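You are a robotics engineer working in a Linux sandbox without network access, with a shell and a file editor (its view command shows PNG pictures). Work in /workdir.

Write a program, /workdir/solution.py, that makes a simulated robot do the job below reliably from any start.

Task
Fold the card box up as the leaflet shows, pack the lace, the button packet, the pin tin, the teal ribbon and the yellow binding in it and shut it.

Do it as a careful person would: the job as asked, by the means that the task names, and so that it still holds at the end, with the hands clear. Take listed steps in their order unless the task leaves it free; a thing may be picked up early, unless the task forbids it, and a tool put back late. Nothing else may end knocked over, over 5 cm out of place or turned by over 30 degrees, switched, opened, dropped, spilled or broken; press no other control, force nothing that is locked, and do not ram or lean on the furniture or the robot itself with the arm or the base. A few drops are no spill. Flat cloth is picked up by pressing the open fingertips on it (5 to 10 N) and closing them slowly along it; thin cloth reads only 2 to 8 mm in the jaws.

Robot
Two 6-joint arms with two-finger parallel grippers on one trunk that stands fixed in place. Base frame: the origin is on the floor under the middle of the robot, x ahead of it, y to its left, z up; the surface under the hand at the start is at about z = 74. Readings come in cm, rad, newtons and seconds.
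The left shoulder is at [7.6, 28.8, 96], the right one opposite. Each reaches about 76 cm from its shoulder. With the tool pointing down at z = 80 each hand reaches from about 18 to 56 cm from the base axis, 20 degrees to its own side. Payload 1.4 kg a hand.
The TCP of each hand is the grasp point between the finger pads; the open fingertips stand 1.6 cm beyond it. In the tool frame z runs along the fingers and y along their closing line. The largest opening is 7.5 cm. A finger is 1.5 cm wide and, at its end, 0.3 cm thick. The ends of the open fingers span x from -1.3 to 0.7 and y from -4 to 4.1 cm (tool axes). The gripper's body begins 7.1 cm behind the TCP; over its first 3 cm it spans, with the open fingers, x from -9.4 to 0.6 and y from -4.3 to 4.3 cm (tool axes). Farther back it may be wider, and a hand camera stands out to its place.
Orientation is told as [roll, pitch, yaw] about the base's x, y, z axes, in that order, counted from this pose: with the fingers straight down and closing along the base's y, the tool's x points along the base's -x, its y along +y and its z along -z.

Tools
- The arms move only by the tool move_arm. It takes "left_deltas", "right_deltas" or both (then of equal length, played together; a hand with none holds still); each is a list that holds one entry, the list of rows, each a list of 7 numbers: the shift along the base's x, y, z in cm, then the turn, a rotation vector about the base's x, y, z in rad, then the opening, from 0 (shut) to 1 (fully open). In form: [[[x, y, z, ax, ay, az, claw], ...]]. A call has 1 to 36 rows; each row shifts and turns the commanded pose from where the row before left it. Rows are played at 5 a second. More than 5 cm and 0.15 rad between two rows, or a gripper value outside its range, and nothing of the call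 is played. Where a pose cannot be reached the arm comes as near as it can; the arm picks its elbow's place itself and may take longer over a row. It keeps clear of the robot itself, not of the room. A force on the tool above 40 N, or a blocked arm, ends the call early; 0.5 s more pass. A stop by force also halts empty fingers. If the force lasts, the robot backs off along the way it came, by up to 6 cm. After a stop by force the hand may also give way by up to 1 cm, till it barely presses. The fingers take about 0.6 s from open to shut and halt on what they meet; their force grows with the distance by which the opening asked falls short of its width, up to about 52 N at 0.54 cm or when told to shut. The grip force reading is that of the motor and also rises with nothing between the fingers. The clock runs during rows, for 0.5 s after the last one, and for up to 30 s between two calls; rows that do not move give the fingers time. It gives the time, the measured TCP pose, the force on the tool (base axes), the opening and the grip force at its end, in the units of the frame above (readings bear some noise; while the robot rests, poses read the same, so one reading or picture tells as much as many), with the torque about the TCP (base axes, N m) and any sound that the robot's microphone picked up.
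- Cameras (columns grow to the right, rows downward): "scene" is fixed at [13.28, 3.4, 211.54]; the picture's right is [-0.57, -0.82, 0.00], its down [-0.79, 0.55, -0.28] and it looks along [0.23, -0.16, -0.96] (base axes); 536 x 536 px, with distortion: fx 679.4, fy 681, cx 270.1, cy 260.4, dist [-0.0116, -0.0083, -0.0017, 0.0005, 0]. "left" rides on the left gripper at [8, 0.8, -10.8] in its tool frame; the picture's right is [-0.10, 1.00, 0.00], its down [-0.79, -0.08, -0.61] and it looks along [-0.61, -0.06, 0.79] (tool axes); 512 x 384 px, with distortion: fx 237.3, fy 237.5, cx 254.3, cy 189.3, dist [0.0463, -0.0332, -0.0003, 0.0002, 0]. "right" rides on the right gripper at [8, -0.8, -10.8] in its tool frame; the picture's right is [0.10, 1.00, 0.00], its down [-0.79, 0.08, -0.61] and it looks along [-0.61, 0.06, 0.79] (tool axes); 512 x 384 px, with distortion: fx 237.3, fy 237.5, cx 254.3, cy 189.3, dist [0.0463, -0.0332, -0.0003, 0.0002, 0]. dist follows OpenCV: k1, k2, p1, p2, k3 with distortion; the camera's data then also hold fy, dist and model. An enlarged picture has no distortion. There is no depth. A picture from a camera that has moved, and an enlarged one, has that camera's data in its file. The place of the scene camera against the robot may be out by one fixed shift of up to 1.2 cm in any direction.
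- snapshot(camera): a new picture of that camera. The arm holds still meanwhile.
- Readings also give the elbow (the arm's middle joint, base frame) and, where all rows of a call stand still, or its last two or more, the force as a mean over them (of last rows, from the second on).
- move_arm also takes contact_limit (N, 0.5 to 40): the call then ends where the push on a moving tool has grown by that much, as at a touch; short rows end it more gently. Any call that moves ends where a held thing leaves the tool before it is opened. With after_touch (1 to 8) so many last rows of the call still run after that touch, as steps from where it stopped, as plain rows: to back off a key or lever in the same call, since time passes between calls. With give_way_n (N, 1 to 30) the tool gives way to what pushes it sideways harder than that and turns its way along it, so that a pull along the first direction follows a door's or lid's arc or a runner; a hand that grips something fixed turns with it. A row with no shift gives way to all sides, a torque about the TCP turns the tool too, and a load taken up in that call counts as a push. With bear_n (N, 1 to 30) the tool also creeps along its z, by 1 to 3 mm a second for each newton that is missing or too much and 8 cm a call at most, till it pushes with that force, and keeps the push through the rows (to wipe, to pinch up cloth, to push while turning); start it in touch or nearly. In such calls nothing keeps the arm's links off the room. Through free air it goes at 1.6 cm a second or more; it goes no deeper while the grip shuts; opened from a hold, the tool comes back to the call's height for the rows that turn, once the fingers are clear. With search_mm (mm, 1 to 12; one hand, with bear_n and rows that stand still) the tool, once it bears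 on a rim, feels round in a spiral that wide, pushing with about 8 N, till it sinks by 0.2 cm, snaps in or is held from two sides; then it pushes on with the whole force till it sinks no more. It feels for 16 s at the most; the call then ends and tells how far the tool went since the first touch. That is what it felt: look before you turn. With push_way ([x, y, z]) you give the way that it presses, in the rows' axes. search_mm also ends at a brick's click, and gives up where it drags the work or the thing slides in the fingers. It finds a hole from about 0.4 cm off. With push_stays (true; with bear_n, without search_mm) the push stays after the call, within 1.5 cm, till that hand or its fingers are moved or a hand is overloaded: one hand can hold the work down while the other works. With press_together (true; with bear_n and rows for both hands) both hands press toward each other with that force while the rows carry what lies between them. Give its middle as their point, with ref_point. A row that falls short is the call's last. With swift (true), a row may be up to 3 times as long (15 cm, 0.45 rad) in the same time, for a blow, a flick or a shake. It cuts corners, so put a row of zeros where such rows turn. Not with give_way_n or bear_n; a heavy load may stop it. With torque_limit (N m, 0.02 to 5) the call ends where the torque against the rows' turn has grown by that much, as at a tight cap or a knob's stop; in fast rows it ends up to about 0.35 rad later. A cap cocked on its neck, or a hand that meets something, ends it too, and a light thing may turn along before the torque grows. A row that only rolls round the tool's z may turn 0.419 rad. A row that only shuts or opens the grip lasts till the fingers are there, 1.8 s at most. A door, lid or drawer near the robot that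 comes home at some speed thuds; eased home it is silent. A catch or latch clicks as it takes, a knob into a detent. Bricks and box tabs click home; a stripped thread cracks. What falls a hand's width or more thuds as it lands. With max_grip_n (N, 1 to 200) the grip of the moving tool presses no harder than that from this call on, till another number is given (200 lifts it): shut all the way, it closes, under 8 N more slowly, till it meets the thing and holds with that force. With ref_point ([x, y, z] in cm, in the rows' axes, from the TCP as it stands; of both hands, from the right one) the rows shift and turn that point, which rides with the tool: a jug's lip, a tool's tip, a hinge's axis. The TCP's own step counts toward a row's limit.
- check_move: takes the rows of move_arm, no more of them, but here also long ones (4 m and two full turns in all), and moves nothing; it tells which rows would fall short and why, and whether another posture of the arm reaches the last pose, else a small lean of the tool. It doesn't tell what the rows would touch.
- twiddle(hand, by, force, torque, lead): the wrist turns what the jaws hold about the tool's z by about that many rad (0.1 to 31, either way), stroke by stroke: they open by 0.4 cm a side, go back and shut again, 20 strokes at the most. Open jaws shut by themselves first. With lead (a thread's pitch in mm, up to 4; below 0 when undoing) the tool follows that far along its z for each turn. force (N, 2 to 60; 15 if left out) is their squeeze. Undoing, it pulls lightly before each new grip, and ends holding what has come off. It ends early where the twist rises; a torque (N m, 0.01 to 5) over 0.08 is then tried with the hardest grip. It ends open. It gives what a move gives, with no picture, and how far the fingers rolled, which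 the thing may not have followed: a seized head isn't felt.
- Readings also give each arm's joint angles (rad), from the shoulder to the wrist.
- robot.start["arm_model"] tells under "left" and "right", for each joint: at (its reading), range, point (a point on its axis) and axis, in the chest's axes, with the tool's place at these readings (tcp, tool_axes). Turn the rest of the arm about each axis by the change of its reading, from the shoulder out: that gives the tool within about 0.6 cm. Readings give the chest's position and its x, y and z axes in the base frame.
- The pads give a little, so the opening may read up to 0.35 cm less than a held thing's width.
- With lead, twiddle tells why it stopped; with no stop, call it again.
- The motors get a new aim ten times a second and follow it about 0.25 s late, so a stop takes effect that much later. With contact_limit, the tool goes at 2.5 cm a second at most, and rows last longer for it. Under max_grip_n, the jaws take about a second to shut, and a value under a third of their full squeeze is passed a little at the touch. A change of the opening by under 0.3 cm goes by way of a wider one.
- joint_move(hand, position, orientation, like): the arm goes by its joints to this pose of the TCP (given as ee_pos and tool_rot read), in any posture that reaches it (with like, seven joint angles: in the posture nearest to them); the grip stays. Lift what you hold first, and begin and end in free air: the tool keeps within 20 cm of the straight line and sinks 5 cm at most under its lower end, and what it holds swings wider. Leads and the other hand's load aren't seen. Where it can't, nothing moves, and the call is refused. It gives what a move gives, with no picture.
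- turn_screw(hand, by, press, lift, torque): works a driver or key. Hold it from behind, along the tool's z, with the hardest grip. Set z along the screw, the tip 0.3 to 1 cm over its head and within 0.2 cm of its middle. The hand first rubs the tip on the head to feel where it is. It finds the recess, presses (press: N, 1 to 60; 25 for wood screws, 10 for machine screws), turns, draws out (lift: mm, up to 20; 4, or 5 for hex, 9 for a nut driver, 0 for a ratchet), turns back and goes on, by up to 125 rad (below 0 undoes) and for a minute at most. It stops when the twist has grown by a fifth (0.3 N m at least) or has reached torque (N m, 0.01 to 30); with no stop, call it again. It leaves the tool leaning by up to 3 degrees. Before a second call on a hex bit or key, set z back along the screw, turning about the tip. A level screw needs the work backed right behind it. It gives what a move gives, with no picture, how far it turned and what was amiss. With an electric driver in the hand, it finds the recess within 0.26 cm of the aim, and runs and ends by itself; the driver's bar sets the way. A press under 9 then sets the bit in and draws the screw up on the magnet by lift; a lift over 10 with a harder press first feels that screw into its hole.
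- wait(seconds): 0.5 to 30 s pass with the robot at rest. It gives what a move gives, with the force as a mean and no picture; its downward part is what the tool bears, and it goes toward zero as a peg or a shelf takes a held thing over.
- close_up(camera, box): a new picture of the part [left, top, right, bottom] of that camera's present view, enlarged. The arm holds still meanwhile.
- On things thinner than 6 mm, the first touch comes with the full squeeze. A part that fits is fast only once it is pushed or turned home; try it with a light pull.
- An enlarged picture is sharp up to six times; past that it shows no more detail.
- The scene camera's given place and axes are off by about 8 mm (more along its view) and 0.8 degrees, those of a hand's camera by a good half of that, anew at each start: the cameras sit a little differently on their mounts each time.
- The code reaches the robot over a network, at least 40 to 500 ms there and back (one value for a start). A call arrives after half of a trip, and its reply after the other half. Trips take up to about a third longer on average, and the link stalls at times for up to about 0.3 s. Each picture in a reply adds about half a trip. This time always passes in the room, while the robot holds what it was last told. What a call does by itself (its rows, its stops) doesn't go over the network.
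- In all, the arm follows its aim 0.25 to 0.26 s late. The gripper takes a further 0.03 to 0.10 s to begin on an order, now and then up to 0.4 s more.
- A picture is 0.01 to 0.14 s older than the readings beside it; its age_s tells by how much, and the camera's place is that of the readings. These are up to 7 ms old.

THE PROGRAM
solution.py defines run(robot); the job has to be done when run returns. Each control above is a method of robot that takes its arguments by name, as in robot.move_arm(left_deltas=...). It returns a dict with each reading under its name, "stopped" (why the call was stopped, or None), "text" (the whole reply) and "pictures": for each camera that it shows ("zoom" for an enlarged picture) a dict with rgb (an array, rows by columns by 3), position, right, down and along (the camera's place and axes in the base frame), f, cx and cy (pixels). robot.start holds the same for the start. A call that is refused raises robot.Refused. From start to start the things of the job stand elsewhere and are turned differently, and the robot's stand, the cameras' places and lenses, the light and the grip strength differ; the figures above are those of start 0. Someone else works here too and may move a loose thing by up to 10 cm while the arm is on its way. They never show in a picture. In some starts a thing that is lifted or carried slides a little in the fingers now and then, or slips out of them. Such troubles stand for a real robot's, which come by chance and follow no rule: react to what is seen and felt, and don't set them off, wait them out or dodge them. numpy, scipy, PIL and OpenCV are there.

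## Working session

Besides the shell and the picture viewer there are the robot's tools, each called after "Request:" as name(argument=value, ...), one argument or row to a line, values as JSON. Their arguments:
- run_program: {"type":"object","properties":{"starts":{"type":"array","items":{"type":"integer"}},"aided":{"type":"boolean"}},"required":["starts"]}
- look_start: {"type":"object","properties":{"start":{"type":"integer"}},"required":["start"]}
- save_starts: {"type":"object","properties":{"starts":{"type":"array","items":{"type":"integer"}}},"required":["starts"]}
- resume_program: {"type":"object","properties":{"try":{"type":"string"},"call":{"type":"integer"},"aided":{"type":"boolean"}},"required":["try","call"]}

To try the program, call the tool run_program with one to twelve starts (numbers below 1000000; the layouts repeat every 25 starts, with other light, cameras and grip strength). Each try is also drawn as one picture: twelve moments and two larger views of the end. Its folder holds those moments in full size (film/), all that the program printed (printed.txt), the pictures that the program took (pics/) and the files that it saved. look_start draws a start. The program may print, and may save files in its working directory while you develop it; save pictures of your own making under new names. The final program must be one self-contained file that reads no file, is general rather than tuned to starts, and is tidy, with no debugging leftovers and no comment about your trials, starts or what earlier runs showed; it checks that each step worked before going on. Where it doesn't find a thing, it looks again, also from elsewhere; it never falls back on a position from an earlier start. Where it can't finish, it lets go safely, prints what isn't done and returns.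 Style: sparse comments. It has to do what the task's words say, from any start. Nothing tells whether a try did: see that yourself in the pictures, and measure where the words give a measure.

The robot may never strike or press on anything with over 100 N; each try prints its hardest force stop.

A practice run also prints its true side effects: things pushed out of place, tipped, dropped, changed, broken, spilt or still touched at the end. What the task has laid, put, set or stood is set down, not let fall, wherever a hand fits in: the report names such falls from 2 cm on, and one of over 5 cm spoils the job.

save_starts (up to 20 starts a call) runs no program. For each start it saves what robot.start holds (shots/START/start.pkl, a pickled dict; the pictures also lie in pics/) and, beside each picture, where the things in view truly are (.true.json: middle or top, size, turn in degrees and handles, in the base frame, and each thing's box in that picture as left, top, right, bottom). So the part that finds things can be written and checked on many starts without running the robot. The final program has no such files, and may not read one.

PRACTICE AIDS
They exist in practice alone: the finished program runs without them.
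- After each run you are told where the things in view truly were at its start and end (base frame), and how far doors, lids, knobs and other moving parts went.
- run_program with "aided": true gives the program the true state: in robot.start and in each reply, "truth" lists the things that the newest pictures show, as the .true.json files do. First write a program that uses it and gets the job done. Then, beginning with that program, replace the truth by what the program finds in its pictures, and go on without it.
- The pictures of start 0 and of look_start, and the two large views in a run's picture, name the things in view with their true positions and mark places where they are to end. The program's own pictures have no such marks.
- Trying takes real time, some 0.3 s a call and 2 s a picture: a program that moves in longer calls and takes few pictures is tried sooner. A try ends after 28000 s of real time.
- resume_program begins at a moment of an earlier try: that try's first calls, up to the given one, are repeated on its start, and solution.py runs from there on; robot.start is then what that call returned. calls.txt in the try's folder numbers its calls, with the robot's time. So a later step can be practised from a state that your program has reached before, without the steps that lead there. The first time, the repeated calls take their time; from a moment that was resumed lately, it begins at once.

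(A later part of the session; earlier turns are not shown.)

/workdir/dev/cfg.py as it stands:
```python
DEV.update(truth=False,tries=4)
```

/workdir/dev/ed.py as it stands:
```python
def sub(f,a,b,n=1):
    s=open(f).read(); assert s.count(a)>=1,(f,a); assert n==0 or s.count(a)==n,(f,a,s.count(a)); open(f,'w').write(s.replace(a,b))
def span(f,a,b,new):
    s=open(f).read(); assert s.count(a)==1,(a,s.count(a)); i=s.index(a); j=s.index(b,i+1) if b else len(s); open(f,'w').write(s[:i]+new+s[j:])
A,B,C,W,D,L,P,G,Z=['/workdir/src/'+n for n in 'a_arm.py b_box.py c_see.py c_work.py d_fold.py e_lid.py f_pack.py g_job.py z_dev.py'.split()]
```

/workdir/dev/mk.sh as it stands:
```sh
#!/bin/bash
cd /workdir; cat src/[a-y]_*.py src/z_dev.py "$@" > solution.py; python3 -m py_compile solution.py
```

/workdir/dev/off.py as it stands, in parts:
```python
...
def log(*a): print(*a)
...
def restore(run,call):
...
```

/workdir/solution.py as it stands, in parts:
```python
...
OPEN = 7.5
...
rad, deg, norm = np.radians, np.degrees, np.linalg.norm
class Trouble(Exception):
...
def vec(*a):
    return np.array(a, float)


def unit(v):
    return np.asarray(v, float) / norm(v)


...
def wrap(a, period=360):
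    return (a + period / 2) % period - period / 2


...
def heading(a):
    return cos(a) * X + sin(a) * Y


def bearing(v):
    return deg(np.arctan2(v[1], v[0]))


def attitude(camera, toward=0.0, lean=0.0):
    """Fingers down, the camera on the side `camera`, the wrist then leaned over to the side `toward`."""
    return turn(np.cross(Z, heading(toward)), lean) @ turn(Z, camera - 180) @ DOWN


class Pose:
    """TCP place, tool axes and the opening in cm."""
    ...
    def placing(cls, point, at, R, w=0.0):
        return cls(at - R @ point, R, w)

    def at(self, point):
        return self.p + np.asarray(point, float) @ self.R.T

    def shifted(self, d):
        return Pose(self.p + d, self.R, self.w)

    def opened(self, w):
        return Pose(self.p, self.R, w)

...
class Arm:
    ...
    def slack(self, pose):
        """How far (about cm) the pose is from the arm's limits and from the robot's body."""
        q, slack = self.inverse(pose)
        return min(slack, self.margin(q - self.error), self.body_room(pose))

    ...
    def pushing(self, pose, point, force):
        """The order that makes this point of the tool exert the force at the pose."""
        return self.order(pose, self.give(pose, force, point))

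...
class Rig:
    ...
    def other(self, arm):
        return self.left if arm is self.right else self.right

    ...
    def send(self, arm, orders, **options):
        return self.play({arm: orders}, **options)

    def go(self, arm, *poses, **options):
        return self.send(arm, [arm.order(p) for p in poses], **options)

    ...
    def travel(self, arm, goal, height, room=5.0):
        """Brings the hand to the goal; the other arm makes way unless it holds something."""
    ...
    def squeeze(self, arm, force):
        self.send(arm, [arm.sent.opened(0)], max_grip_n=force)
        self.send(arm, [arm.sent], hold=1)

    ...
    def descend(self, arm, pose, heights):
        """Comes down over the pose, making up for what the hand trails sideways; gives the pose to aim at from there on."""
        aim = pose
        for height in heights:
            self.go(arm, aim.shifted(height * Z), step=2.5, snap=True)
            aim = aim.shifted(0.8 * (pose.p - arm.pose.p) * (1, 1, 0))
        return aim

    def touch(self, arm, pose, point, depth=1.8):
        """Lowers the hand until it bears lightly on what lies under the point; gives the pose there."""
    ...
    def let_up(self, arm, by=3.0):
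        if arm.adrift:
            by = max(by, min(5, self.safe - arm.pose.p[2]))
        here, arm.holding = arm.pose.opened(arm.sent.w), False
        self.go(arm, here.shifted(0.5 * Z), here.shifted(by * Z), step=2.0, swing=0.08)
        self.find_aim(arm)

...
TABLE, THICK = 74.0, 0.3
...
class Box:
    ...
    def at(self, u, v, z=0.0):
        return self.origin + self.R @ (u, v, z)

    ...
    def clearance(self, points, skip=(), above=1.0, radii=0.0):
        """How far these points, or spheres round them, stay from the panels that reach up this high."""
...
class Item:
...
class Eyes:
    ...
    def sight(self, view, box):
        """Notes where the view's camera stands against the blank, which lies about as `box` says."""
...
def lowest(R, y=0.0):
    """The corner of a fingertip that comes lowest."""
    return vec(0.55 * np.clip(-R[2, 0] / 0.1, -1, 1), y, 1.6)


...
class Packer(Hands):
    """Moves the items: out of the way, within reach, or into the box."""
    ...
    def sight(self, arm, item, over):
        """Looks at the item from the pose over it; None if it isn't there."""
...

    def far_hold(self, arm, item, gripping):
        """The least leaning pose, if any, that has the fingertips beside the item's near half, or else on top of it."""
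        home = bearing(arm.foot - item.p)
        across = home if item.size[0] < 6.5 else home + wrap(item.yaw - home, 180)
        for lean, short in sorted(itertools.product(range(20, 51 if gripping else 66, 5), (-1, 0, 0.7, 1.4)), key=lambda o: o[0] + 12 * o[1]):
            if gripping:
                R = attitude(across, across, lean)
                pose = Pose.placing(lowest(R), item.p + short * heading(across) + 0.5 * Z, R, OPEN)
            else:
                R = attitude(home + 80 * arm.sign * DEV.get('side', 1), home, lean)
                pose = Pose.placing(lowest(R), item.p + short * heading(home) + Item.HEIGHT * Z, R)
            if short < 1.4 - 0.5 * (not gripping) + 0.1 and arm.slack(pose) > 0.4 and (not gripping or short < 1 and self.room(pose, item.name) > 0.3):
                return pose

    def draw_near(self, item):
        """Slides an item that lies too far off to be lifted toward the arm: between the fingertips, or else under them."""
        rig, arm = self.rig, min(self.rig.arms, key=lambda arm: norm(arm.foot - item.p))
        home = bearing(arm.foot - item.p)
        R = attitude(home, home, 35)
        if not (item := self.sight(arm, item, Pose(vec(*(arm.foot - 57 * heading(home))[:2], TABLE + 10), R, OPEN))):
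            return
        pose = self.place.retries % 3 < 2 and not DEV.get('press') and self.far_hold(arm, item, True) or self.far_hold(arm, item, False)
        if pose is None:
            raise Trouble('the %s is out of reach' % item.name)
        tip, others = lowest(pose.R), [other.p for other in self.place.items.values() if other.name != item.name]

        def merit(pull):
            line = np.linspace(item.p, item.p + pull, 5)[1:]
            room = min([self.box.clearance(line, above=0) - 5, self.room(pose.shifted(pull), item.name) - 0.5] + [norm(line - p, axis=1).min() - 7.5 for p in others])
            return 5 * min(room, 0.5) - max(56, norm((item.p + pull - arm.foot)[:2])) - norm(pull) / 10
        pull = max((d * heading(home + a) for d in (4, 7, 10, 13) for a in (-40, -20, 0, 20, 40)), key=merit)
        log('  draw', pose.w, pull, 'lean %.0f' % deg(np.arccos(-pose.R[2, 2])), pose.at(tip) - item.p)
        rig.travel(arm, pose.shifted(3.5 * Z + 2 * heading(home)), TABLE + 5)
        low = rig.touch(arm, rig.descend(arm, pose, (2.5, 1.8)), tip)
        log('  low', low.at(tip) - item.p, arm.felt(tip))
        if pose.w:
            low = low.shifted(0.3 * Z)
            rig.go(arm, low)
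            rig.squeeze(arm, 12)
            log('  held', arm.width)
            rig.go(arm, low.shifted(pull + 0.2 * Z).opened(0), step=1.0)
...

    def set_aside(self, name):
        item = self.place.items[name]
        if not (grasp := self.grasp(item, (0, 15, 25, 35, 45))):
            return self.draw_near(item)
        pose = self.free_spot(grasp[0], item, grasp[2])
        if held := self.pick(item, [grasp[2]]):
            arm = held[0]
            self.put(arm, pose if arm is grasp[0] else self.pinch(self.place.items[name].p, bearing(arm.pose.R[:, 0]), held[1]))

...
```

```bash
cd /workdir; python3 - <<'E'
import sys
sys.path.insert(0,'dev')
from ed import *
span(P,"    def far_hold(self, arm, item, gripping):","    def set_aside(self, name):",'''    def far_hold(self, arm, item, gripping):
        """The least leaning pose, if any, that has the fingertips round the item's near half, or else on top of it."""
        home = bearing(arm.foot - item.p)
        across = home if item.size[0] < 6.5 else home + wrap(item.yaw - home, 180)
        for lean, short in sorted(itertools.product(range(20, 51 if gripping else 66, 5), (-0.8, 0, 0.7)), key=lambda o: o[0] + 12 * o[1]):
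            for camera in [across] if gripping else [home + 80 * arm.sign, home - 80 * arm.sign]:
                toward, height = (across, 0.5) if gripping else (home, Item.HEIGHT)
                R = attitude(camera, toward, lean)
                pose = Pose.placing(lowest(R), item.p + short * heading(toward) + height * Z, R, OPEN * gripping)
                if (gripping or short >= 0) and arm.slack(pose) > 0.4 and self.room(pose, item.name) > 0.3:
                    return pose

    def draw_near(self, item):
        """Slides an item that lies too far off to be lifted toward the arm: under the fingertips, or else between them."""
        rig, arm = self.rig, min(self.rig.arms, key=lambda arm: norm(arm.foot - item.p))
        home, gripping = bearing(arm.foot - item.p), self.place.retries % 3 == 2
        over = arm.foot - min(57, norm((arm.foot - item.p)[:2]) - 4) * heading(home)
        if not (item := self.sight(arm, item, Pose(vec(*over[:2], TABLE + 10), attitude(home, home, 35), OPEN))):
            return
        if not (pose := self.far_hold(arm, item, gripping) or self.far_hold(arm, item, not gripping)):
            raise Trouble('the %s is out of reach' % item.name)
        tip, others = lowest(pose.R), [other.p for other in self.place.items.values() if other.name != item.name]

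        def merit(pull):
            line, end = np.linspace(item.p, item.p + pull, 5)[1:], pose.shifted(pull)
            room = min([self.box.clearance(line, above=0) - 5, self.room(end, item.name) - 0.5, arm.slack(end)] + [norm(line - p, axis=1).min() - 7.5 for p in others])
            return 5 * min(room, 0.5) - max(52, norm((item.p + pull - arm.foot)[:2])) - norm(pull) / 10
        pull = max((d * heading(home + a) for d in (4, 7, 10, 13) for a in (-40, -20, 0, 20, 40)), key=merit)
        log('  draw', pose.w, pull, 'lean %.0f' % deg(np.arccos(-pose.R[2, 2])), pose.at(tip) - item.p)
        rig.travel(arm, pose.shifted(3.5 * Z + 2 * heading(home)), TABLE + 5)
        low = rig.touch(arm, rig.descend(arm, pose, (2.5, 1.8)), tip)
        if pose.w:
            rig.go(arm, low.shifted(0.3 * Z))
            rig.squeeze(arm, 12)
            rig.go(arm, low.shifted(pull + 0.5 * Z).opened(0), step=1.0)
            rig.send(arm, [arm.sent.opened(OPEN)], snap=True, hold=2)
        else:
            for t in np.linspace(0, 1, 6):
                if not rig.send(arm, [arm.pushing(low.shifted(t * pull), tip, 1.5 * t * unit(pull) - 6 * Z)], step=1.0, swing=0.06):
                    break
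        rig.let_up(arm, 5)
        self.place.items[item.name] = Item(item.name, item.p + pull, item.yaw)

''')
E
dev/mk.sh dev/cfg.py; python3 - <<'E'
import sys
sys.path.insert(0,'/workdir/dev'); sys.path.insert(0,'/workdir')
import os; os.chdir('/tmp')
from off import *
import solution as S, numpy as np
pl=restore('109_start26',687)
pl=pl if isinstance(pl,S.Workplace) or hasattr(pl,'rig') else pl[0]
P=S.Packer(pl)
for name,arm,az in (('pin tin',pl.rig.right,0),('lace',pl.rig.left,10),('button packet',pl.rig.left,0)):
    for r in (58,62,66,70,73,75,76,77):
        it=S.Item(name,arm.foot+r*S.heading(az),70)
        o=[P.far_hold(arm,it,g) for g in (False,True)]
        home=S.bearing(arm.foot-it.p); over=arm.foot-min(57,r-4)*S.heading(home)
        print(name,r,[p and round(S.deg(np.arccos(-p.R[2,2]))) for p in o],'%.1f'%arm.slack(S.Pose(S.vec(*over[:2],84),S.attitude(home,home,35))), o[0] and '%.1f'%arm.slack(o[0].shifted(3.5*S.Z+2*S.heading(home))))
E
```

```text
pin tin 58 [20, 25] 8.6 4.8
pin tin 62 [25, 35] 5.6 3.0
pin tin 66 [35, 45] 5.6 3.1
pin tin 70 [45, 50] 5.6 2.9
pin tin 73 [55, None] 5.6 2.9
pin tin 75 [65, None] 5.6 3.0
pin tin 76 [None, None] 5.6 None
pin tin 77 [None, None] 5.6 None
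lace 58 [20, 40] 8.6 4.8
lace 62 [25, None] 5.7 3.0
lace 66 [35, None] 5.7 3.2
lace 70 [45, None] 5.7 2.9
lace 73 [55, None] 5.7 2.9
lace 75 [65, None] 5.7 3.0
lace 76 [None, None] 5.7 None
lace 77 [None, None] 5.7 None
button packet 58 [20, 25] 8.6 4.8
button packet 62 [25, 35] 5.7 3.0
button packet 66 [35, 45] 5.7 3.2
button packet 70 [45, 50] 5.7 2.9
button packet 73 [55, None] 5.7 2.9
button packet 75 [65, None] 5.7 3.0
button packet 76 [None, None] 5.7 None
button packet 77 [None, None] 5.7 None
```

```bash
cd /workdir; python3 - <<'E'
import sys
sys.path.insert(0,'dev')
from ed import *
sub(P,"for lean, short in sorted(itertools.product(range(20, 51 if gripping else 66, 5), (-0.8, 0, 0.7)), key=lambda o: o[0] + 12 * o[1]):",
"leans, shorts = (range(20, 51, 5), (-0.8, 0, 0.7)) if gripping else (range(20, 66, 5), (0, 0.7, 1.4))\n        for lean, short in sorted(itertools.product(leans, shorts), key=lambda o: o[0] + 12 * o[1]):")
sub(P,"if (gripping or short >= 0) and arm.slack(pose) > 0.4","if arm.slack(pose) > 0.4")
E
dev/mk.sh dev/cfg.py; python3 -c "import solution"; cp -r src /tmp/src_112
```

```text
(no output)
```

Request:
run_program(
  starts=[20,21,22,23,24,45,46,47,48,49,68,55],
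)

```text
start 20: the program ran to its end; ended at 1602 s after 840 calls; force stops 0; side effects: none; picture: runs/112_start20/film.png
truly, at the start (base frame, cm): card box middle [43.7, 3.7, 74.1], turned -17.0 degrees; lace middle [57.5, 44.4, 74.9], turned -9.0 degrees; card box inside top [43.8, 3.8, 74.3], turned -17.0 degrees; button packet middle [35.4, 45.9, 74.9], turned 62.0 degrees; pin tin middle [60.9, -2.8, 74.9], turned 177.0 degrees; teal ribbon middle [27.2, 8.6, 74.9], turned 153.0 degrees; yellow binding middle [61.0, -35.2, 74.9], turned 160.0 degrees; card box left back ear middle [35.7, 17.1, 74.1], turned to 0.0 degrees (shut 90.0, open 0.0); card box left lid wing middle [39.7, 26.8, 74.1], turned to 0.0 degrees (shut 90.0, open 0.0); card box left side middle [32.6, 7.1, 74.1], turned to 0.0 degrees (shut 90.0, open 0.0); card box lid middle [49.7, 23.4, 74.1], turned to 0.0 degrees (shut 90.0, open 0.0); card box back wall middle [46.8, 13.8, 74.1], turned to -0.0 degrees (shut 90.0, open 0.0); card box lid flap middle [52.5, 32.6, 74.1], turned to 0.0 degrees (shut 90.0, open 0.0); card box left front ear middle [29.5, -3.2, 74.1], turned to -0.0 degrees (shut 90.0, open 0.0); card box right lid wing middle [59.9, 20.6, 74.1], turned to 0.0 degrees (shut 90.0, open 0.0); card box right back ear middle [57.8, 10.4, 74.1], turned to 0.0 degrees (shut 90.0, open 0.0)
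truly, at the end (base frame, cm): card box middle [38.3, -8.6, 74.1], turned 9.0 degrees; card box inside top [38.3, -8.4, 74.3], turned 9.0 degrees; card box wall top middle [39.6, -16.4, 79.0], turned to 81.4 degrees (shut 90.0, open 0.0); card box front wall middle [39.6, -16.7, 76.6], turned to 89.5 degrees (shut 90.0, open 0.0); card box lid flap middle [39.4, -15.5, 77.2], turned to 87.5 degrees (shut 90.0, open 0.0); card box left front ear middle [33.4, -17.3, 76.6], turned to 89.6 degrees (shut 90.0, open 0.0); card box inner wall middle [39.5, -16.0, 76.7], turned to 97.7 degrees (shut 90.0, open 0.0); card box back wall middle [37.0, -0.4, 76.6], turned to 87.3 degrees (shut 90.0, open 0.0); card box left back ear middle [30.7, -1.9, 76.6], turned to 89.6 degrees (shut 90.0, open 0.0); card box lid middle [38.2, -7.9, 79.0], turned to 92.0 degrees (shut 90.0, open 0.0); card box left lid wing middle [29.6, -9.6, 77.2], turned to 87.6 degrees (shut 90.0, open 0.0); card box left side middle [29.2, -10.1, 76.6], turned to 89.1 degrees (shut 90.0, open 0.0); card box right lid wing middle [46.9, -6.8, 77.2], turned to 87.6 degrees (shut 90.0, open 0.0); card box right side middle [47.4, -7.1, 76.6], turned to 89.1 degrees (shut 90.0, open 0.0); leaflet middle [75.7, 6.7, 87.3], turned -91.0 degrees
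truly, parts that move: card box left back ear turns from 90 (shut) to 0 (open) degrees: 0 at the start, -21.8 to 162.4 on the way, 89.6 at the end; card box left lid wing turns from 90 (shut) to 0 (open) degrees: 0 at the start, 0 to 164.8 on the way, 87.6 at the end; card box left side turns from 90 (shut) to 0 (open) degrees: 0 at the start, -0.1 to 152.1 on the way, 89.1 at the end; card box lid turns from 90 (shut) to 0 (open) degrees: 0 at the start, -2.2 to 92 on the way, 92 at the end; card box back wall turns from 90 (shut) to 0 (open) degrees: -0 at the start, -1.5 to 90.5 on the way, 87.3 at the end; card box lid flap turns from 90 (shut) to 0 (open) degrees: 0 at the start, -19 to 108.8 on the way, 87.5 at the end; card box left front ear turns from 90 (shut) to 0 (open) degrees: -0 at the start, -45.5 to 162.8 on the way, 89.6 at the end; card box right lid wing turns from 90 (shut) to 0 (open) degrees: 0 at the start, 0 to 159.8 on the way, 87.6 at the end

start 21: the program ran to its end; ended at 1771 s after 969 calls; force stops 0; side effects: none; picture: runs/112_start21/film.png
truly, at the start (base frame, cm): card box middle [47.3, -5.6, 74.1], turned 10.0 degrees; lace middle [53.0, 45.5, 74.9], turned -100.0 degrees; card box inside top [47.3, -5.5, 74.3], turned 10.0 degrees; button packet middle [58.8, 31.2, 74.9], turned -53.0 degrees; pin tin middle [69.7, -30.0, 74.9], turned 82.0 degrees; teal ribbon middle [38.8, -31.9, 74.9], turned -139.0 degrees; yellow binding middle [29.3, -24.8, 74.9], turned 20.0 degrees; card box lid flap middle [42.3, 24.2, 74.1], turned to 0.0 degrees (shut 90.0, open 0.0); card box left front ear middle [37.7, -18.2, 74.1], turned to -0.0 degrees (shut 90.0, open 0.0); card box left lid wing middle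 [33.4, 13.3, 74.1], turned to 0.0 degrees (shut 90.0, open 0.0); card box inner wall middle [49.9, -21.4, 74.1], turned to 0.0 degrees (shut 90.0, open 0.0); card box lid middle [43.9, 14.7, 74.1], turned to 0.0 degrees (shut 90.0, open 0.0); card box wall top middle [49.5, -18.8, 74.1], turned to -0.0 degrees (shut 90.0, open 0.0)
truly, at the end (base frame, cm): card box middle [40.9, -8.0, 74.1], turned -3.0 degrees; lace middle [53.0, 45.5, 74.9], turned -100.0 degrees; card box inside top [40.9, -7.9, 74.3], turned -3.0 degrees; button packet middle [43.4, 48.5, 74.9], turned -64.0 degrees; pin tin middle [69.7, -30.0, 74.9], turned 82.0 degrees; teal ribbon middle [36.7, -39.3, 74.9], turned -153.0 degrees; card box inner wall middle [40.3, -18.5, 81.0], turned to 1.2 degrees (shut 90.0, open 0.0); card box wall top middle [40.3, -19.0, 78.4], turned to 46.6 degrees (shut 90.0, open 0.0); card box left front ear middle [32.7, -15.1, 77.7], turned to 95.0 degrees (shut 90.0, open 0.0); card box front wall middle [40.4, -17.6, 76.1], turned to 53.5 degrees (shut 90.0, open 0.0); card box right front ear middle [46.9, -16.4, 76.8], turned to 86.7 degrees (shut 90.0, open 0.0); card box lid flap middle [42.7, 22.1, 74.2], turned to 0.1 degrees (shut 90.0, open 0.0); card box left lid wing middle [31.6, 13.5, 74.2], turned to 0.1 degrees (shut 90.0, open 0.0); card box lid middle [42.1, 12.5, 74.2], turned to -0.1 degrees (shut 90.0, open 0.0); card box left side middle [30.6, -7.4, 76.3], turned to 61.0 degrees (shut 90.0, open 0.0); card box left back ear middle [33.4, 0.6, 77.5], turned to 81.7 degrees (shut 90.0, open 0.0)
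truly, parts that move: card box lid flap turns from 90 (shut) to 0 (open) degrees: 0 at the start, 0 to 0.1 on the way, 0.1 at the end; card box left front ear turns from 90 (shut) to 0 (open) degrees: -0 at the start, -44.7 to 160.2 on the way, 95 at the end; card box left lid wing turns from 90 (shut) to 0 (open) degrees: 0 at the start, 0 to 0.1 on the way, 0.1 at the end; card box inner wall turns from 90 (shut) to 0 (open) degrees: 0 at the start, -0.2 to 13.3 on the way, 1.2 at the end; card box lid turns from 90 (shut) to 0 (open) degrees: 0 at the start, -0.3 to 0.1 on the way, -0.1 at the end; card box wall top turns from 90 (shut) to 0 (open) degrees: -0 at the start, -0 to 81 on the way, 46.6 at the end; card box right lid wing turns from 90 (shut) to 0 (open) degrees: 0 at the start, 0 to 1.3 on the way, 1 at the end; card box left back ear turns from 90 (shut) to 0 (open) degrees: 0 at the start, -44.6 to 157.8 on the way, 81.7 at the end
Not done: roll_front front does not succeed

start 22: the program ran to its end; ended at 1334 s after 749 calls; force stops 0; side effects: none; picture: runs/112_start22/film.png
truly, at the start (base frame, cm): card box middle [41.9, -6.6, 74.1], turned 17.0 degrees; lace middle [32.2, 37.5, 74.9], turned 143.0 degrees; card box inside top [41.8, -6.4, 74.3], turned 17.0 degrees; button packet middle [49.9, 33.7, 74.9], turned 14.0 degrees; pin tin middle [51.9, -38.3, 74.9], turned 69.0 degrees; teal ribbon middle [38.9, -44.5, 74.9], turned 136.0 degrees; yellow binding middle [63.6, -13.0, 74.9], turned -178.0 degrees; card box lid middle [35.8, 13.1, 74.1], turned to 0.0 degrees (shut 90.0, open 0.0); card box left lid wing middle [25.6, 10.3, 74.1], turned to 0.0 degrees (shut 90.0, open 0.0); card box lid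 flap middle [32.9, 22.3, 74.1], turned to 0.0 degrees (shut 90.0, open 0.0); card box back wall middle [38.8, 3.5, 74.1], turned to -0.0 degrees (shut 90.0, open 0.0); card box left back ear middle [27.7, 0.1, 74.1], turned to 0.0 degrees (shut 90.0, open 0.0); card box left front ear middle [34.0, -20.2, 74.1], turned to -0.0 degrees (shut 90.0, open 0.0); card box left side middle [30.8, -10.0, 74.1], turned to 0.0 degrees (shut 90.0, open 0.0); card box right lid wing middle [45.8, 16.6, 74.1], turned to 0.0 degrees (shut 90.0, open 0.0); card box right back ear middle [49.8, 6.9, 74.1], turned to 0.0 degrees (shut 90.0, open 0.0)
truly, at the end (base frame, cm): card box middle [39.5, -8.7, 74.1], turned 13.0 degrees; card box wall top middle [41.3, -16.3, 79.0], turned to 80.6 degrees (shut 90.0, open 0.0); card box left front ear middle [35.2, -17.7, 76.6], turned to 89.6 degrees (shut 90.0, open 0.0); card box lid flap middle [41.1, -15.5, 77.1], turned to 87.2 degrees (shut 90.0, open 0.0); card box front wall middle [41.4, -16.6, 76.6], turned to 89.5 degrees (shut 90.0, open 0.0); card box inner wall middle [41.2, -15.9, 76.7], turned to 98.4 degrees (shut 90.0, open 0.0); card box lid middle [39.4, -8.0, 79.0], turned to 92.3 degrees (shut 90.0, open 0.0); card box left lid wing middle [30.9, -10.3, 77.1], turned to 87.7 degrees (shut 90.0, open 0.0); card box left side middle [30.6, -10.7, 76.6], turned to 89.2 degrees (shut 90.0, open 0.0); card box right front ear middle [47.4, -14.9, 76.6], turned to 89.6 degrees (shut 90.0, open 0.0); card box right back ear middle [44.1, 0.4, 76.6], turned to 89.6 degrees (shut 90.0, open 0.0); card box back wall middle [37.7, -0.6, 76.6], turned to 87.4 degrees (shut 90.0, open 0.0); card box left back ear middle [31.4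, -2.5, 76.6], turned to 89.6 degrees (shut 90.0, open 0.0); card box right lid wing middle [48.0, -6.3, 77.1], turned to 87.7 degrees (shut 90.0, open 0.0); card box right side middle [48.5, -6.6, 76.6], turned to 89.2 degrees (shut 90.0, open 0.0)
truly, parts that move: card box lid turns from 90 (shut) to 0 (open) degrees: 0 at the start, -1.8 to 92.3 on the way, 92.3 at the end; card box left lid wing turns from 90 (shut) to 0 (open) degrees: 0 at the start, 0 to 165 on the way, 87.7 at the end; card box lid flap turns from 90 (shut) to 0 (open) degrees: 0 at the start, -18.8 to 111.2 on the way, 87.2 at the end; card box back wall turns from 90 (shut) to 0 (open) degrees: -0 at the start, -1.5 to 90.5 on the way, 87.4 at the end; card box left back ear turns from 90 (shut) to 0 (open) degrees: 0 at the start, -58.5 to 165.7 on the way, 89.6 at the end; card box left front ear turns from 90 (shut) to 0 (open) degrees: -0 at the start, -58.6 to 161.9 on the way, 89.6 at the end; card box left side turns from 90 (shut) to 0 (open) degrees: 0 at the start, 0 to 155.8 on the way, 89.2 at the end; card box right lid wing turns from 90 (shut) to 0 (open) degrees: 0 at the start, 0 to 161.7 on the way, 87.7 at the end

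start 23: the program ran to its end; ended at 1814 s after 985 calls; force stops 0; side effects: none; picture: runs/112_start23/film.png
truly, at the start (base frame, cm): card box middle [44.6, -18.8, 74.1], turned -16.0 degrees; lace middle [54.6, 22.9, 74.9], turned 94.0 degrees; card box inside top [44.6, -18.6, 74.3], turned -16.0 degrees; button packet middle [31.0, 7.5, 74.9], turned -7.0 degrees; pin tin middle [29.3, -43.6, 74.9], turned 85.0 degrees; teal ribbon middle [43.4, -42.1, 74.9], turned -106.0 degrees; yellow binding middle [38.5, -51.0, 74.9], turned 145.0 degrees; card box inner wall middle [40.1, -34.2, 74.1], turned to 0.0 degrees (shut 90.0, open 0.0); card box wall top middle [40.9, -31.6, 74.1], turned to -0.0 degrees (shut 90.0, open 0.0); card box left back ear middle [36.4, -5.5, 74.1], turned to 0.0 degrees (shut 90.0, open 0.0); card box front wall middle [41.7, -29.0, 74.1], turned to -0.0 degrees (shut 90.0, open 0.0); card box left front ear middle [30.5, -25.9, 74.1], turned to -0.0 degrees (shut 90.0, open 0.0); card box left lid wing middle [40.3, 4.3, 74.1], turned to 0.0 degrees (shut 90.0, open 0.0); card box left side middle [33.5, -15.6, 74.1], turned to 0.0 degrees (shut 90.0, open 0.0); card box right front ear middle [52.7, -32.3, 74.1], turned to -0.0 degrees (shut 90.0, open 0.0); card box back wall middle [47.5, -8.6, 74.1], turned to -0.0 degrees (shut 90.0, open 0.0)
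truly, at the end (base frame, cm): card box middle [39.3, -7.3, 74.1], turned -1.0 degrees; lace middle [54.7, 36.0, 74.9], turned -173.0 degrees; card box inside top [39.3, -7.1, 74.3], turned -1.0 degrees; pin tin middle [29.3, -43.6, 74.9], turned 85.0 degrees; teal ribbon middle [43.4, -42.1, 74.9], turned -106.0 degrees; yellow binding middle [38.5, -51.0, 74.9], turned 145.0 degrees; card box inner wall middle [39.2, -18.6, 81.2], turned to 5.5 degrees (shut 90.0, open 0.0); card box wall top middle [39.2, -18.1, 78.5], turned to 17.6 degrees (shut 90.0, open 0.0); card box front wall middle [39.2, -16.7, 76.2], turned to 56.9 degrees (shut 90.0, open 0.0); card box left front ear middle [31.8, -15.4, 77.5], turned to 81.6 degrees (shut 90.0, open 0.0); card box right front ear middle [50.8, -15.9, 77.0], turned to 75.9 degrees (shut 90.0, open 0.0); card box left lid wing middle [29.0, 13.8, 74.2], turned to 0.1 degrees (shut 90.0, open 0.0); card box left back ear middle [31.8, 1.2, 77.4], turned to 76.8 degrees (shut 90.0, open 0.0); card box lid middle [39.5, 13.4, 74.1], turned to 0.0 degrees (shut 90.0, open 0.0); card box left side middle [29.2, -7.2, 76.4], turned to 67.3 degrees (shut 90.0, open 0.0); card box lid flap middle [39.6, 23.0, 74.2], turned to 0.2 degrees (shut 90.0, open 0.0)
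truly, parts that move: card box inner wall turns from 90 (shut) to 0 (open) degrees: 0 at the start, 0 to 47.6 on the way, 5.5 at the end; card box wall top turns from 90 (shut) to 0 (open) degrees: -0 at the start, -4.6 to 57.6 on the way, 17.6 at the end; card box left back ear turns from 90 (shut) to 0 (open) degrees: 0 at the start, -1.4 to 151.4 on the way, 76.8 at the end; card box front wall turns from 90 (shut) to 0 (open) degrees: -0 at the start, -0 to 99.5 on the way, 56.9 at the end; card box left front ear turns from 90 (shut) to 0 (open) degrees: -0 at the start, -0.6 to 154.6 on the way, 81.6 at the end; card box left lid wing turns from 90 (shut) to 0 (open) degrees: 0 at the start, -1.4 to 1.4 on the way, 0.1 at the end; card box left side turns from 90 (shut) to 0 (open) degrees: 0 at the start, 0 to 134.6 on the way, 67.3 at the end; card box right front ear turns from 90 (shut) to 0 (open) degrees: -0 at the start, -29.1 to 152.8 on the way, 75.9 at the end
Not done: roll_front front does not succeed

start 24: the program ran to its end; ended at 1425 s after 824 calls; force stops 0; side effects: none; picture: runs/112_start24/film.png
truly, at the start (base frame, cm): card box middle [45.1, -12.3, 74.1], turned -6.0 degrees; lace middle [36.2, 29.4, 74.9], turned -52.0 degrees; card box inside top [45.1, -12.2, 74.3], turned -6.0 degrees; button packet middle [48.0, 26.5, 74.9], turned 42.0 degrees; pin tin middle [57.6, -33.8, 74.9], turned 85.0 degrees; teal ribbon middle [23.3, -29.8, 74.9], turned -45.0 degrees; yellow binding middle [35.0, -37.7, 74.9], turned -81.0 degrees; card box left front ear middle [32.5, -21.9, 74.1], turned to -0.0 degrees (shut 90.0, open 0.0); card box front wall middle [44.0, -22.9, 74.1], turned to -0.0 degrees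 (shut 90.0, open 0.0); card box wall top middle [43.7, -25.6, 74.1], turned to -0.0 degrees (shut 90.0, open 0.0); card box left side middle [33.5, -11.2, 74.1], turned to 0.0 degrees (shut 90.0, open 0.0); card box inner wall middle [43.5, -28.3, 74.1], turned to 0.0 degrees (shut 90.0, open 0.0); card box left back ear middle [34.6, -0.7, 74.1], turned to 0.0 degrees (shut 90.0, open 0.0); card box left lid wing middle [36.6, 9.5, 74.1], turned to 0.0 degrees (shut 90.0, open 0.0); card box right front ear middle [55.5, -24.2, 74.1], turned to -0.0 degrees (shut 90.0, open 0.0); card box back wall middle [46.1, -1.8, 74.1], turned to -0.0 degrees (shut 90.0, open 0.0)
truly, at the end (base frame, cm): card box middle [40.4, -8.5, 74.1], turned 13.0 degrees; lace middle [38.3, -11.8, 75.2], turned 10.0 degrees; card box inside top [40.3, -8.3, 74.3], turned 13.0 degrees; button packet middle [39.2, -4.3, 75.2], turned -76.0 degrees; pin tin middle [45.6, -10.0, 75.2], turned 101.0 degrees; teal ribbon middle [23.3, -29.8, 74.9], turned -45.0 degrees; yellow binding middle [35.0, -37.7, 74.9], turned -81.0 degrees; card box lid flap middle [34.6, 16.3, 86.6], turned to 54.3 degrees (shut 90.0, open 0.0); card box lid middle [36.1, 9.8, 80.7], turned to -0.4 degrees (shut 90.0, open 0.0); card box left lid wing middle [27.6, 7.1, 82.4], turned to 85.6 degrees (shut 90.0, open 0.0); card box wall top middle [42.2, -16.1, 79.0], turned to 79.8 degrees (shut 90.0, open 0.0); card box right lid wing middle [44.9, 11.2, 82.4], turned to 83.9 degrees (shut 90.0, open 0.0); card box front wall middle [42.2, -16.4, 76.6], turned to 89.5 degrees (shut 90.0, open 0.0); card box inner wall middle [42.1, -15.7, 76.7], turned to 99.2 degrees (shut 90.0, open 0.0); card box left side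 middle [31.5, -10.6, 76.6], turned to 89.9 degrees (shut 90.0, open 0.0); card box back wall middle [38.0, 1.5, 75.4], turned to 31.9 degrees (shut 90.0, open 0.0)
truly, parts that move: card box left front ear turns from 90 (shut) to 0 (open) degrees: -0 at the start, -56.1 to 159 on the way, 89.6 at the end; card box front wall turns from 90 (shut) to 0 (open) degrees: -0 at the start, -0 to 91.8 on the way, 89.5 at the end; card box wall top turns from 90 (shut) to 0 (open) degrees: -0 at the start, -0 to 96.8 on the way, 79.8 at the end; card box left side turns from 90 (shut) to 0 (open) degrees: 0 at the start, 0 to 154.9 on the way, 89.9 at the end; card box inner wall turns from 90 (shut) to 0 (open) degrees: 0 at the start, 0 to 110.2 on the way, 99.2 at the end; card box left back ear turns from 90 (shut) to 0 (open) degrees: 0 at the start, -56 to 168.1 on the way, 88.2 at the end; card box left lid wing turns from 90 (shut) to 0 (open) degrees: 0 at the start, 0 to 165.6 on the way, 85.6 at the end; card box right front ear turns from 90 (shut) to 0 (open) degrees: -0 at the start, -29.1 to 157.7 on the way, 89.6 at the end
Not done: pack teal ribbon does not succeed

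start 45: the program ran to its end; ended at 1654 s after 837 calls; force stops 0; side effects: none; picture: runs/112_start45/film.png
truly, at the start (base frame, cm): card box middle [43.7, 3.7, 74.1], turned -17.0 degrees; lace middle [57.5, 44.4, 74.9], turned -9.0 degrees; card box inside top [43.8, 3.9, 74.3], turned -17.0 degrees; button packet middle [35.4, 46.0, 74.9], turned 62.0 degrees; pin tin middle [60.9, -2.8, 74.9], turned 177.0 degrees; teal ribbon middle [27.2, 8.7, 74.9], turned 153.0 degrees; yellow binding middle [61.0, -35.2, 74.9], turned 160.0 degrees; card box left back ear middle [35.7, 17.1, 74.1], turned to 0.0 degrees (shut 90.0, open 0.0); card box left side middle [32.6, 7.1, 74.1], turned to 0.0 degrees (shut 90.0, open 0.0); card box left lid wing middle [39.7, 26.8, 74.1], turned to 0.0 degrees (shut 90.0, open 0.0); card box back wall middle [46.8, 13.8, 74.1], turned to -0.0 degrees (shut 90.0, open 0.0); card box left front ear middle [29.5, -3.2, 74.1], turned to -0.0 degrees (shut 90.0, open 0.0); card box lid middle [49.7, 23.4, 74.1], turned to 0.0 degrees (shut 90.0, open 0.0); card box front wall middle [40.6, -6.4, 74.1], turned to -0.0 degrees (shut 90.0, open 0.0); card box wall top middle [39.8, -9.0, 74.1], turned to -0.0 degrees (shut 90.0, open 0.0); card box inner wall middle [39.0, -11.6, 74.1], turned to 0.0 degrees (shut 90.0, open 0.0)
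truly, at the end (base frame, cm): card box middle [39.0, -9.4, 74.1], turned 9.0 degrees; card box inside top [39.0, -9.2, 74.3], turned 9.0 degrees; card box wall top middle [40.2, -17.2, 79.0], turned to 81.4 degrees (shut 90.0, open 0.0); card box front wall middle [40.2, -17.5, 76.6], turned to 89.5 degrees (shut 90.0, open 0.0); card box inner wall middle [40.1, -16.8, 76.7], turned to 97.6 degrees (shut 90.0, open 0.0); card box lid flap middle [40.0, -16.4, 76.9], turned to 86.8 degrees (shut 90.0, open 0.0); card box back wall middle [37.7, -1.2, 76.6], turned to 87.4 degrees (shut 90.0, open 0.0); card box left back ear middle [31.4, -2.7, 76.6], turned to 89.6 degrees (shut 90.0, open 0.0); card box lid middle [38.9, -8.7, 78.9], turned to 92.8 degrees (shut 90.0, open 0.0); card box left lid wing middle [30.2, -10.3, 77.1], turned to 87.7 degrees (shut 90.0, open 0.0); card box left side middle [29.9, -10.8, 76.6], turned to 89.2 degrees (shut 90.0, open 0.0); card box right lid wing middle [47.6, -7.7, 77.1], turned to 87.7 degrees (shut 90.0, open 0.0); card box right side middle [48.1, -8.0, 76.6], turned to 89.2 degrees (shut 90.0, open 0.0); leaflet middle [75.7, 6.7, 87.3], turned -91.0 degrees
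truly, parts that move: card box left back ear turns from 90 (shut) to 0 (open) degrees: 0 at the start, -41.1 to 159 on the way, 89.6 at the end; card box left side turns from 90 (shut) to 0 (open) degrees: 0 at the start, -0.1 to 150.8 on the way, 89.2 at the end; card box left lid wing turns from 90 (shut) to 0 (open) degrees: 0 at the start, 0 to 166.2 on the way, 87.7 at the end; card box back wall turns from 90 (shut) to 0 (open) degrees: -0 at the start, -1.4 to 90.5 on the way, 87.4 at the end; card box left front ear turns from 90 (shut) to 0 (open) degrees: -0 at the start, -41.2 to 162.8 on the way, 89.6 at the end; card box lid turns from 90 (shut) to 0 (open) degrees: 0 at the start, -2 to 92.8 on the way, 92.8 at the end; card box front wall turns from 90 (shut) to 0 (open) degrees: -0 at the start, -0 to 91 on the way, 89.5 at the end; card box wall top turns from 90 (shut) to 0 (open) degrees: -0 at the start, -0 to 98.1 on the way, 81.4 at the end

start 46: the program ran to its end; ended at 1760 s after 839 calls; force stops 0; side effects: none; picture: runs/112_start46/film.png
truly, at the start (base frame, cm): card box middle [47.3, -5.6, 74.1], turned 10.0 degrees; lace middle [53.0, 45.5, 74.9], turned -100.0 degrees; card box inside top [47.3, -5.5, 74.3], turned 10.0 degrees; button packet middle [58.8, 31.2, 74.9], turned -53.0 degrees; pin tin middle [69.7, -29.9, 74.9], turned 82.0 degrees; teal ribbon middle [38.8, -31.9, 74.9], turned -139.0 degrees; yellow binding middle [29.3, -24.8, 74.9], turned 20.0 degrees; card box left side middle [35.9, -7.6, 74.1], turned to 0.0 degrees (shut 90.0, open 0.0); card box left front ear middle [37.7, -18.1, 74.1], turned to -0.0 degrees (shut 90.0, open 0.0); card box left back ear middle [34.2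, 2.8, 74.1], turned to 0.0 degrees (shut 90.0, open 0.0); card box front wall middle [49.0, -16.1, 74.1], turned to -0.0 degrees (shut 90.0, open 0.0); card box wall top middle [49.5, -18.8, 74.1], turned to -0.0 degrees (shut 90.0, open 0.0); card box inner wall middle [49.9, -21.4, 74.1], turned to 0.0 degrees (shut 90.0, open 0.0); card box back wall middle [45.5, 4.8, 74.1], turned to -0.0 degrees (shut 90.0, open 0.0); card box left lid wing middle [33.4, 13.3, 74.1], turned to 0.0 degrees (shut 90.0, open 0.0); card box lid flap middle [42.3, 24.2, 74.1], turned to 0.0 degrees (shut 90.0, open 0.0)
truly, at the end (base frame, cm): card box middle [39.2, -7.5, 74.1], turned 13.0 degrees; card box wall top middle [40.9, -15.2, 79.0], turned to 80.4 degrees (shut 90.0, open 0.0); card box left front ear middle [34.8, -16.6, 76.6], turned to 89.6 degrees (shut 90.0, open 0.0); card box lid flap middle [40.7, -14.4, 76.9], turned to 86.8 degrees (shut 90.0, open 0.0); card box front wall middle [41.0, -15.5, 76.6], turned to 89.5 degrees (shut 90.0, open 0.0); card box inner wall middle [40.8, -14.8, 76.7], turned to 98.6 degrees (shut 90.0, open 0.0); card box lid middle [39.0, -6.8, 78.9], turned to 92.9 degrees (shut 90.0, open 0.0); card box left lid wing middle [30.5, -9.1, 77.1], turned to 87.7 degrees (shut 90.0, open 0.0); card box left side middle [30.2, -9.6, 76.6], turned to 89.2 degrees (shut 90.0, open 0.0); card box right back ear middle [43.8, 1.6, 76.6], turned to 89.4 degrees (shut 90.0, open 0.0); card box back wall middle [37.3, 0.5, 76.6], turned to 87.4 degrees (shut 90.0, open 0.0); card box left back ear middle [31.1, -1.3, 76.6], turned to 89.4 degrees (shut 90.0, open 0.0); card box right lid wing middle [47.6, -5.2, 77.1], turned to 87.7 degrees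 (shut 90.0, open 0.0); card box right side middle [48.1, -5.5, 76.6], turned to 89.2 degrees (shut 90.0, open 0.0)
truly, parts that move: card box left side turns from 90 (shut) to 0 (open) degrees: 0 at the start, 0 to 150.3 on the way, 89.2 at the end; card box left front ear turns from 90 (shut) to 0 (open) degrees: -0 at the start, -40.2 to 162.6 on the way, 89.6 at the end; card box left back ear turns from 90 (shut) to 0 (open) degrees: 0 at the start, -40.2 to 164.7 on the way, 89.4 at the end; card box front wall turns from 90 (shut) to 0 (open) degrees: -0 at the start, -0 to 90.6 on the way, 89.5 at the end; card box wall top turns from 90 (shut) to 0 (open) degrees: -0 at the start, -0 to 97.6 on the way, 80.4 at the end; card box inner wall turns from 90 (shut) to 0 (open) degrees: 0 at the start, 0 to 107.9 on the way, 98.6 at the end; card box back wall turns from 90 (shut) to 0 (open) degrees: -0 at the start, -1.6 to 90.5 on the way, 87.4 at the end; card box left lid wing turns from 90 (shut) to 0 (open) degrees: 0 at the start, 0 to 163.3 on the way, 87.7 at the end

start 47: the program ran to its end; ended at 1738 s after 915 calls; force stops 0; side effects: none; picture: runs/112_start47/film.png
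truly, at the start (base frame, cm): card box middle [41.9, -6.6, 74.1], turned 17.0 degrees; lace middle [32.2, 37.5, 74.9], turned 143.0 degrees; card box inside top [41.8, -6.4, 74.3], turned 17.0 degrees; button packet middle [49.9, 33.7, 74.9], turned 14.0 degrees; pin tin middle [51.9, -38.3, 74.9], turned 69.0 degrees; teal ribbon middle [38.9, -44.5, 74.9], turned 136.0 degrees; yellow binding middle [63.6, -13.0, 74.9], turned -178.0 degrees; card box left front ear middle [34.0, -20.2, 74.1], turned to -0.0 degrees (shut 90.0, open 0.0); card box left side middle [30.8, -10.0, 74.1], turned to 0.0 degrees (shut 90.0, open 0.0); card box front wall middle [45.0, -16.7, 74.1], turned to -0.0 degrees (shut 90.0, open 0.0); card box wall top middle [45.8, -19.3, 74.1], turned to -0.0 degrees (shut 90.0, open 0.0); card box inner wall middle [46.6, -21.9, 74.1], turned to 0.0 degrees (shut 90.0, open 0.0); card box left lid wing middle [25.6, 10.3, 74.1], turned to 0.0 degrees (shut 90.0, open 0.0); card box left back ear middle [27.7, 0.1, 74.1], turned to 0.0 degrees (shut 90.0, open 0.0); card box lid middle [35.8, 13.1, 74.1], turned to 0.0 degrees (shut 90.0, open 0.0); card box right front ear middle [56.1, -13.4, 74.1], turned to -0.0 degrees (shut 90.0, open 0.0)
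truly, at the end (base frame, cm): card box middle [39.9, -9.7, 74.1], turned 10.0 degrees; lace middle [38.3, -13.7, 75.2], turned -168.0 degrees; card box inside top [39.9, -9.6, 74.3], turned 10.0 degrees; button packet middle [39.5, -5.5, 75.2], turned 100.0 degrees; pin tin middle [45.7, -12.3, 75.2], turned 92.0 degrees; teal ribbon middle [33.8, -7.9, 75.2], turned 175.0 degrees; yellow binding middle [45.1, -5.8, 75.2], turned 174.0 degrees; card box lid flap middle [38.7, -3.3, 93.9], turned to 49.1 degrees (shut 90.0, open 0.0); card box wall top middle [41.3, -17.5, 79.0], turned to 79.8 degrees (shut 90.0, open 0.0); card box lid middle [38.2, -0.2, 85.4], turned to 49.7 degrees (shut 90.0, open 0.0); card box front wall middle [41.3, -17.8, 76.6], turned to 89.5 degrees (shut 90.0, open 0.0); card box inner wall middle [41.2, -17.1, 76.7], turned to 99.2 degrees (shut 90.0, open 0.0); card box left lid wing middle [29.8, -3.6, 85.4], turned to 85.4 degrees (shut 90.0, open 0.0); card box left side middle [30.8, -11.4, 76.6], turned to 88.7 degrees (shut 90.0, open 0.0); card box right lid wing middle [47.5, -0.3, 85.4], turned to 76.6 degrees (shut 90.0, open 0.0); card box back wall middle [38.2, -0.2, 76.0], turned to 51.2 degrees (shut 90.0, open 0.0)
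truly, parts that move: card box left front ear turns from 90 (shut) to 0 (open) degrees: -0 at the start, -44.3 to 161.4 on the way, 89.9 at the end; card box left side turns from 90 (shut) to 0 (open) degrees: 0 at the start, 0 to 152 on the way, 88.7 at the end; card box front wall turns from 90 (shut) to 0 (open) degrees: -0 at the start, -0 to 91.5 on the way, 89.5 at the end; card box wall top turns from 90 (shut) to 0 (open) degrees: -0 at the start, -0.1 to 97.2 on the way, 79.8 at the end; card box inner wall turns from 90 (shut) to 0 (open) degrees: 0 at the start, -0.1 to 108.7 on the way, 99.2 at the end; card box left lid wing turns from 90 (shut) to 0 (open) degrees: 0 at the start, 0 to 162.1 on the way, 85.4 at the end; card box left back ear turns from 90 (shut) to 0 (open) degrees: 0 at the start, -21.5 to 162 on the way, 86.2 at the end; card box lid turns from 90 (shut) to 0 (open) degrees: 0 at the start, -2.2 to 87.4 on the way, 49.7 at the end
Not done: spread_walls walls does not succeed

start 48: the program ran to its end; ended at 1813 s after 859 calls; force stops 0; side effects: none; picture: runs/112_start48/film.png
truly, at the start (base frame, cm): card box middle [44.6, -18.8, 74.1], turned -16.0 degrees; lace middle [54.6, 22.9, 74.9], turned 94.0 degrees; card box inside top [44.6, -18.6, 74.3], turned -16.0 degrees; button packet middle [31.0, 7.5, 74.9], turned -7.0 degrees; pin tin middle [29.4, -43.6, 74.9], turned 85.0 degrees; teal ribbon middle [43.4, -42.1, 74.9], turned -106.0 degrees; yellow binding middle [38.6, -51.0, 74.9], turned 145.0 degrees; card box left back ear middle [36.4, -5.5, 74.1], turned to 0.0 degrees (shut 90.0, open 0.0); card box left lid wing middle [40.3, 4.3, 74.1], turned to 0.0 degrees (shut 90.0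, open 0.0); card box left side middle [33.5, -15.6, 74.1], turned to 0.0 degrees (shut 90.0, open 0.0); card box back wall middle [47.5, -8.6, 74.1], turned to -0.0 degrees (shut 90.0, open 0.0); card box lid middle [50.3, 1.0, 74.1], turned to 0.0 degrees (shut 90.0, open 0.0); card box left front ear middle [30.5, -25.9, 74.1], turned to -0.0 degrees (shut 90.0, open 0.0); card box lid flap middle [53.0, 10.3, 74.1], turned to 0.0 degrees (shut 90.0, open 0.0); card box front wall middle [41.7, -28.9, 74.1], turned to -0.0 degrees (shut 90.0, open 0.0); card box inner wall middle [40.2, -34.2, 74.1], turned to 0.0 degrees (shut 90.0, open 0.0)
truly, at the end (base frame, cm): card box middle [39.5, -8.5, 74.1], turned 10.0 degrees; card box back wall middle [38.0, -0.4, 76.6], turned to 87.3 degrees (shut 90.0, open 0.0); card box left back ear middle [31.7, -2.0, 76.6], turned to 89.4 degrees (shut 90.0, open 0.0); card box lid middle [39.3, -7.8, 79.0], turned to 92.4 degrees (shut 90.0, open 0.0); card box left front ear middle [34.7, -17.4, 76.6], turned to 89.6 degrees (shut 90.0, open 0.0); card box wall top middle [40.9, -16.2, 79.0], turned to 80.1 degrees (shut 90.0, open 0.0); card box left lid wing middle [30.8, -9.7, 77.1], turned to 87.7 degrees (shut 90.0, open 0.0); card box left side middle [30.4, -10.2, 76.6], turned to 89.2 degrees (shut 90.0, open 0.0); card box front wall middle [40.9, -16.6, 76.6], turned to 89.5 degrees (shut 90.0, open 0.0); card box right lid wing middle [48.0, -6.5, 77.1], turned to 87.7 degrees (shut 90.0, open 0.0); card box lid flap middle [40.7, -15.4, 77.0], turned to 87.2 degrees (shut 90.0, open 0.0); card box inner wall middle [40.8, -15.9, 76.7], turned to 98.9 degrees (shut 90.0, open 0.0); card box right side middle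 [48.5, -6.9, 76.6], turned to 89.2 degrees (shut 90.0, open 0.0)
truly, parts that move: card box left back ear turns from 90 (shut) to 0 (open) degrees: 0 at the start, -19.6 to 160.7 on the way, 89.4 at the end; card box left lid wing turns from 90 (shut) to 0 (open) degrees: 0 at the start, 0 to 161.8 on the way, 87.7 at the end; card box left side turns from 90 (shut) to 0 (open) degrees: 0 at the start, 0 to 150.9 on the way, 89.2 at the end; card box back wall turns from 90 (shut) to 0 (open) degrees: -0 at the start, -1.4 to 90.6 on the way, 87.3 at the end; card box lid turns from 90 (shut) to 0 (open) degrees: 0 at the start, -2 to 92.4 on the way, 92.4 at the end; card box left front ear turns from 90 (shut) to 0 (open) degrees: -0 at the start, -42.1 to 161.3 on the way, 89.6 at the end; card box lid flap turns from 90 (shut) to 0 (open) degrees: 0 at the start, -14.8 to 113.6 on the way, 87.2 at the end; card box front wall turns from 90 (shut) to 0 (open) degrees: -0 at the start, -0 to 90.8 on the way, 89.5 at the end

start 49: the program ran to its end; ended at 1414 s after 651 calls; force stops 0; side effects: none; picture: runs/112_start49/film.png
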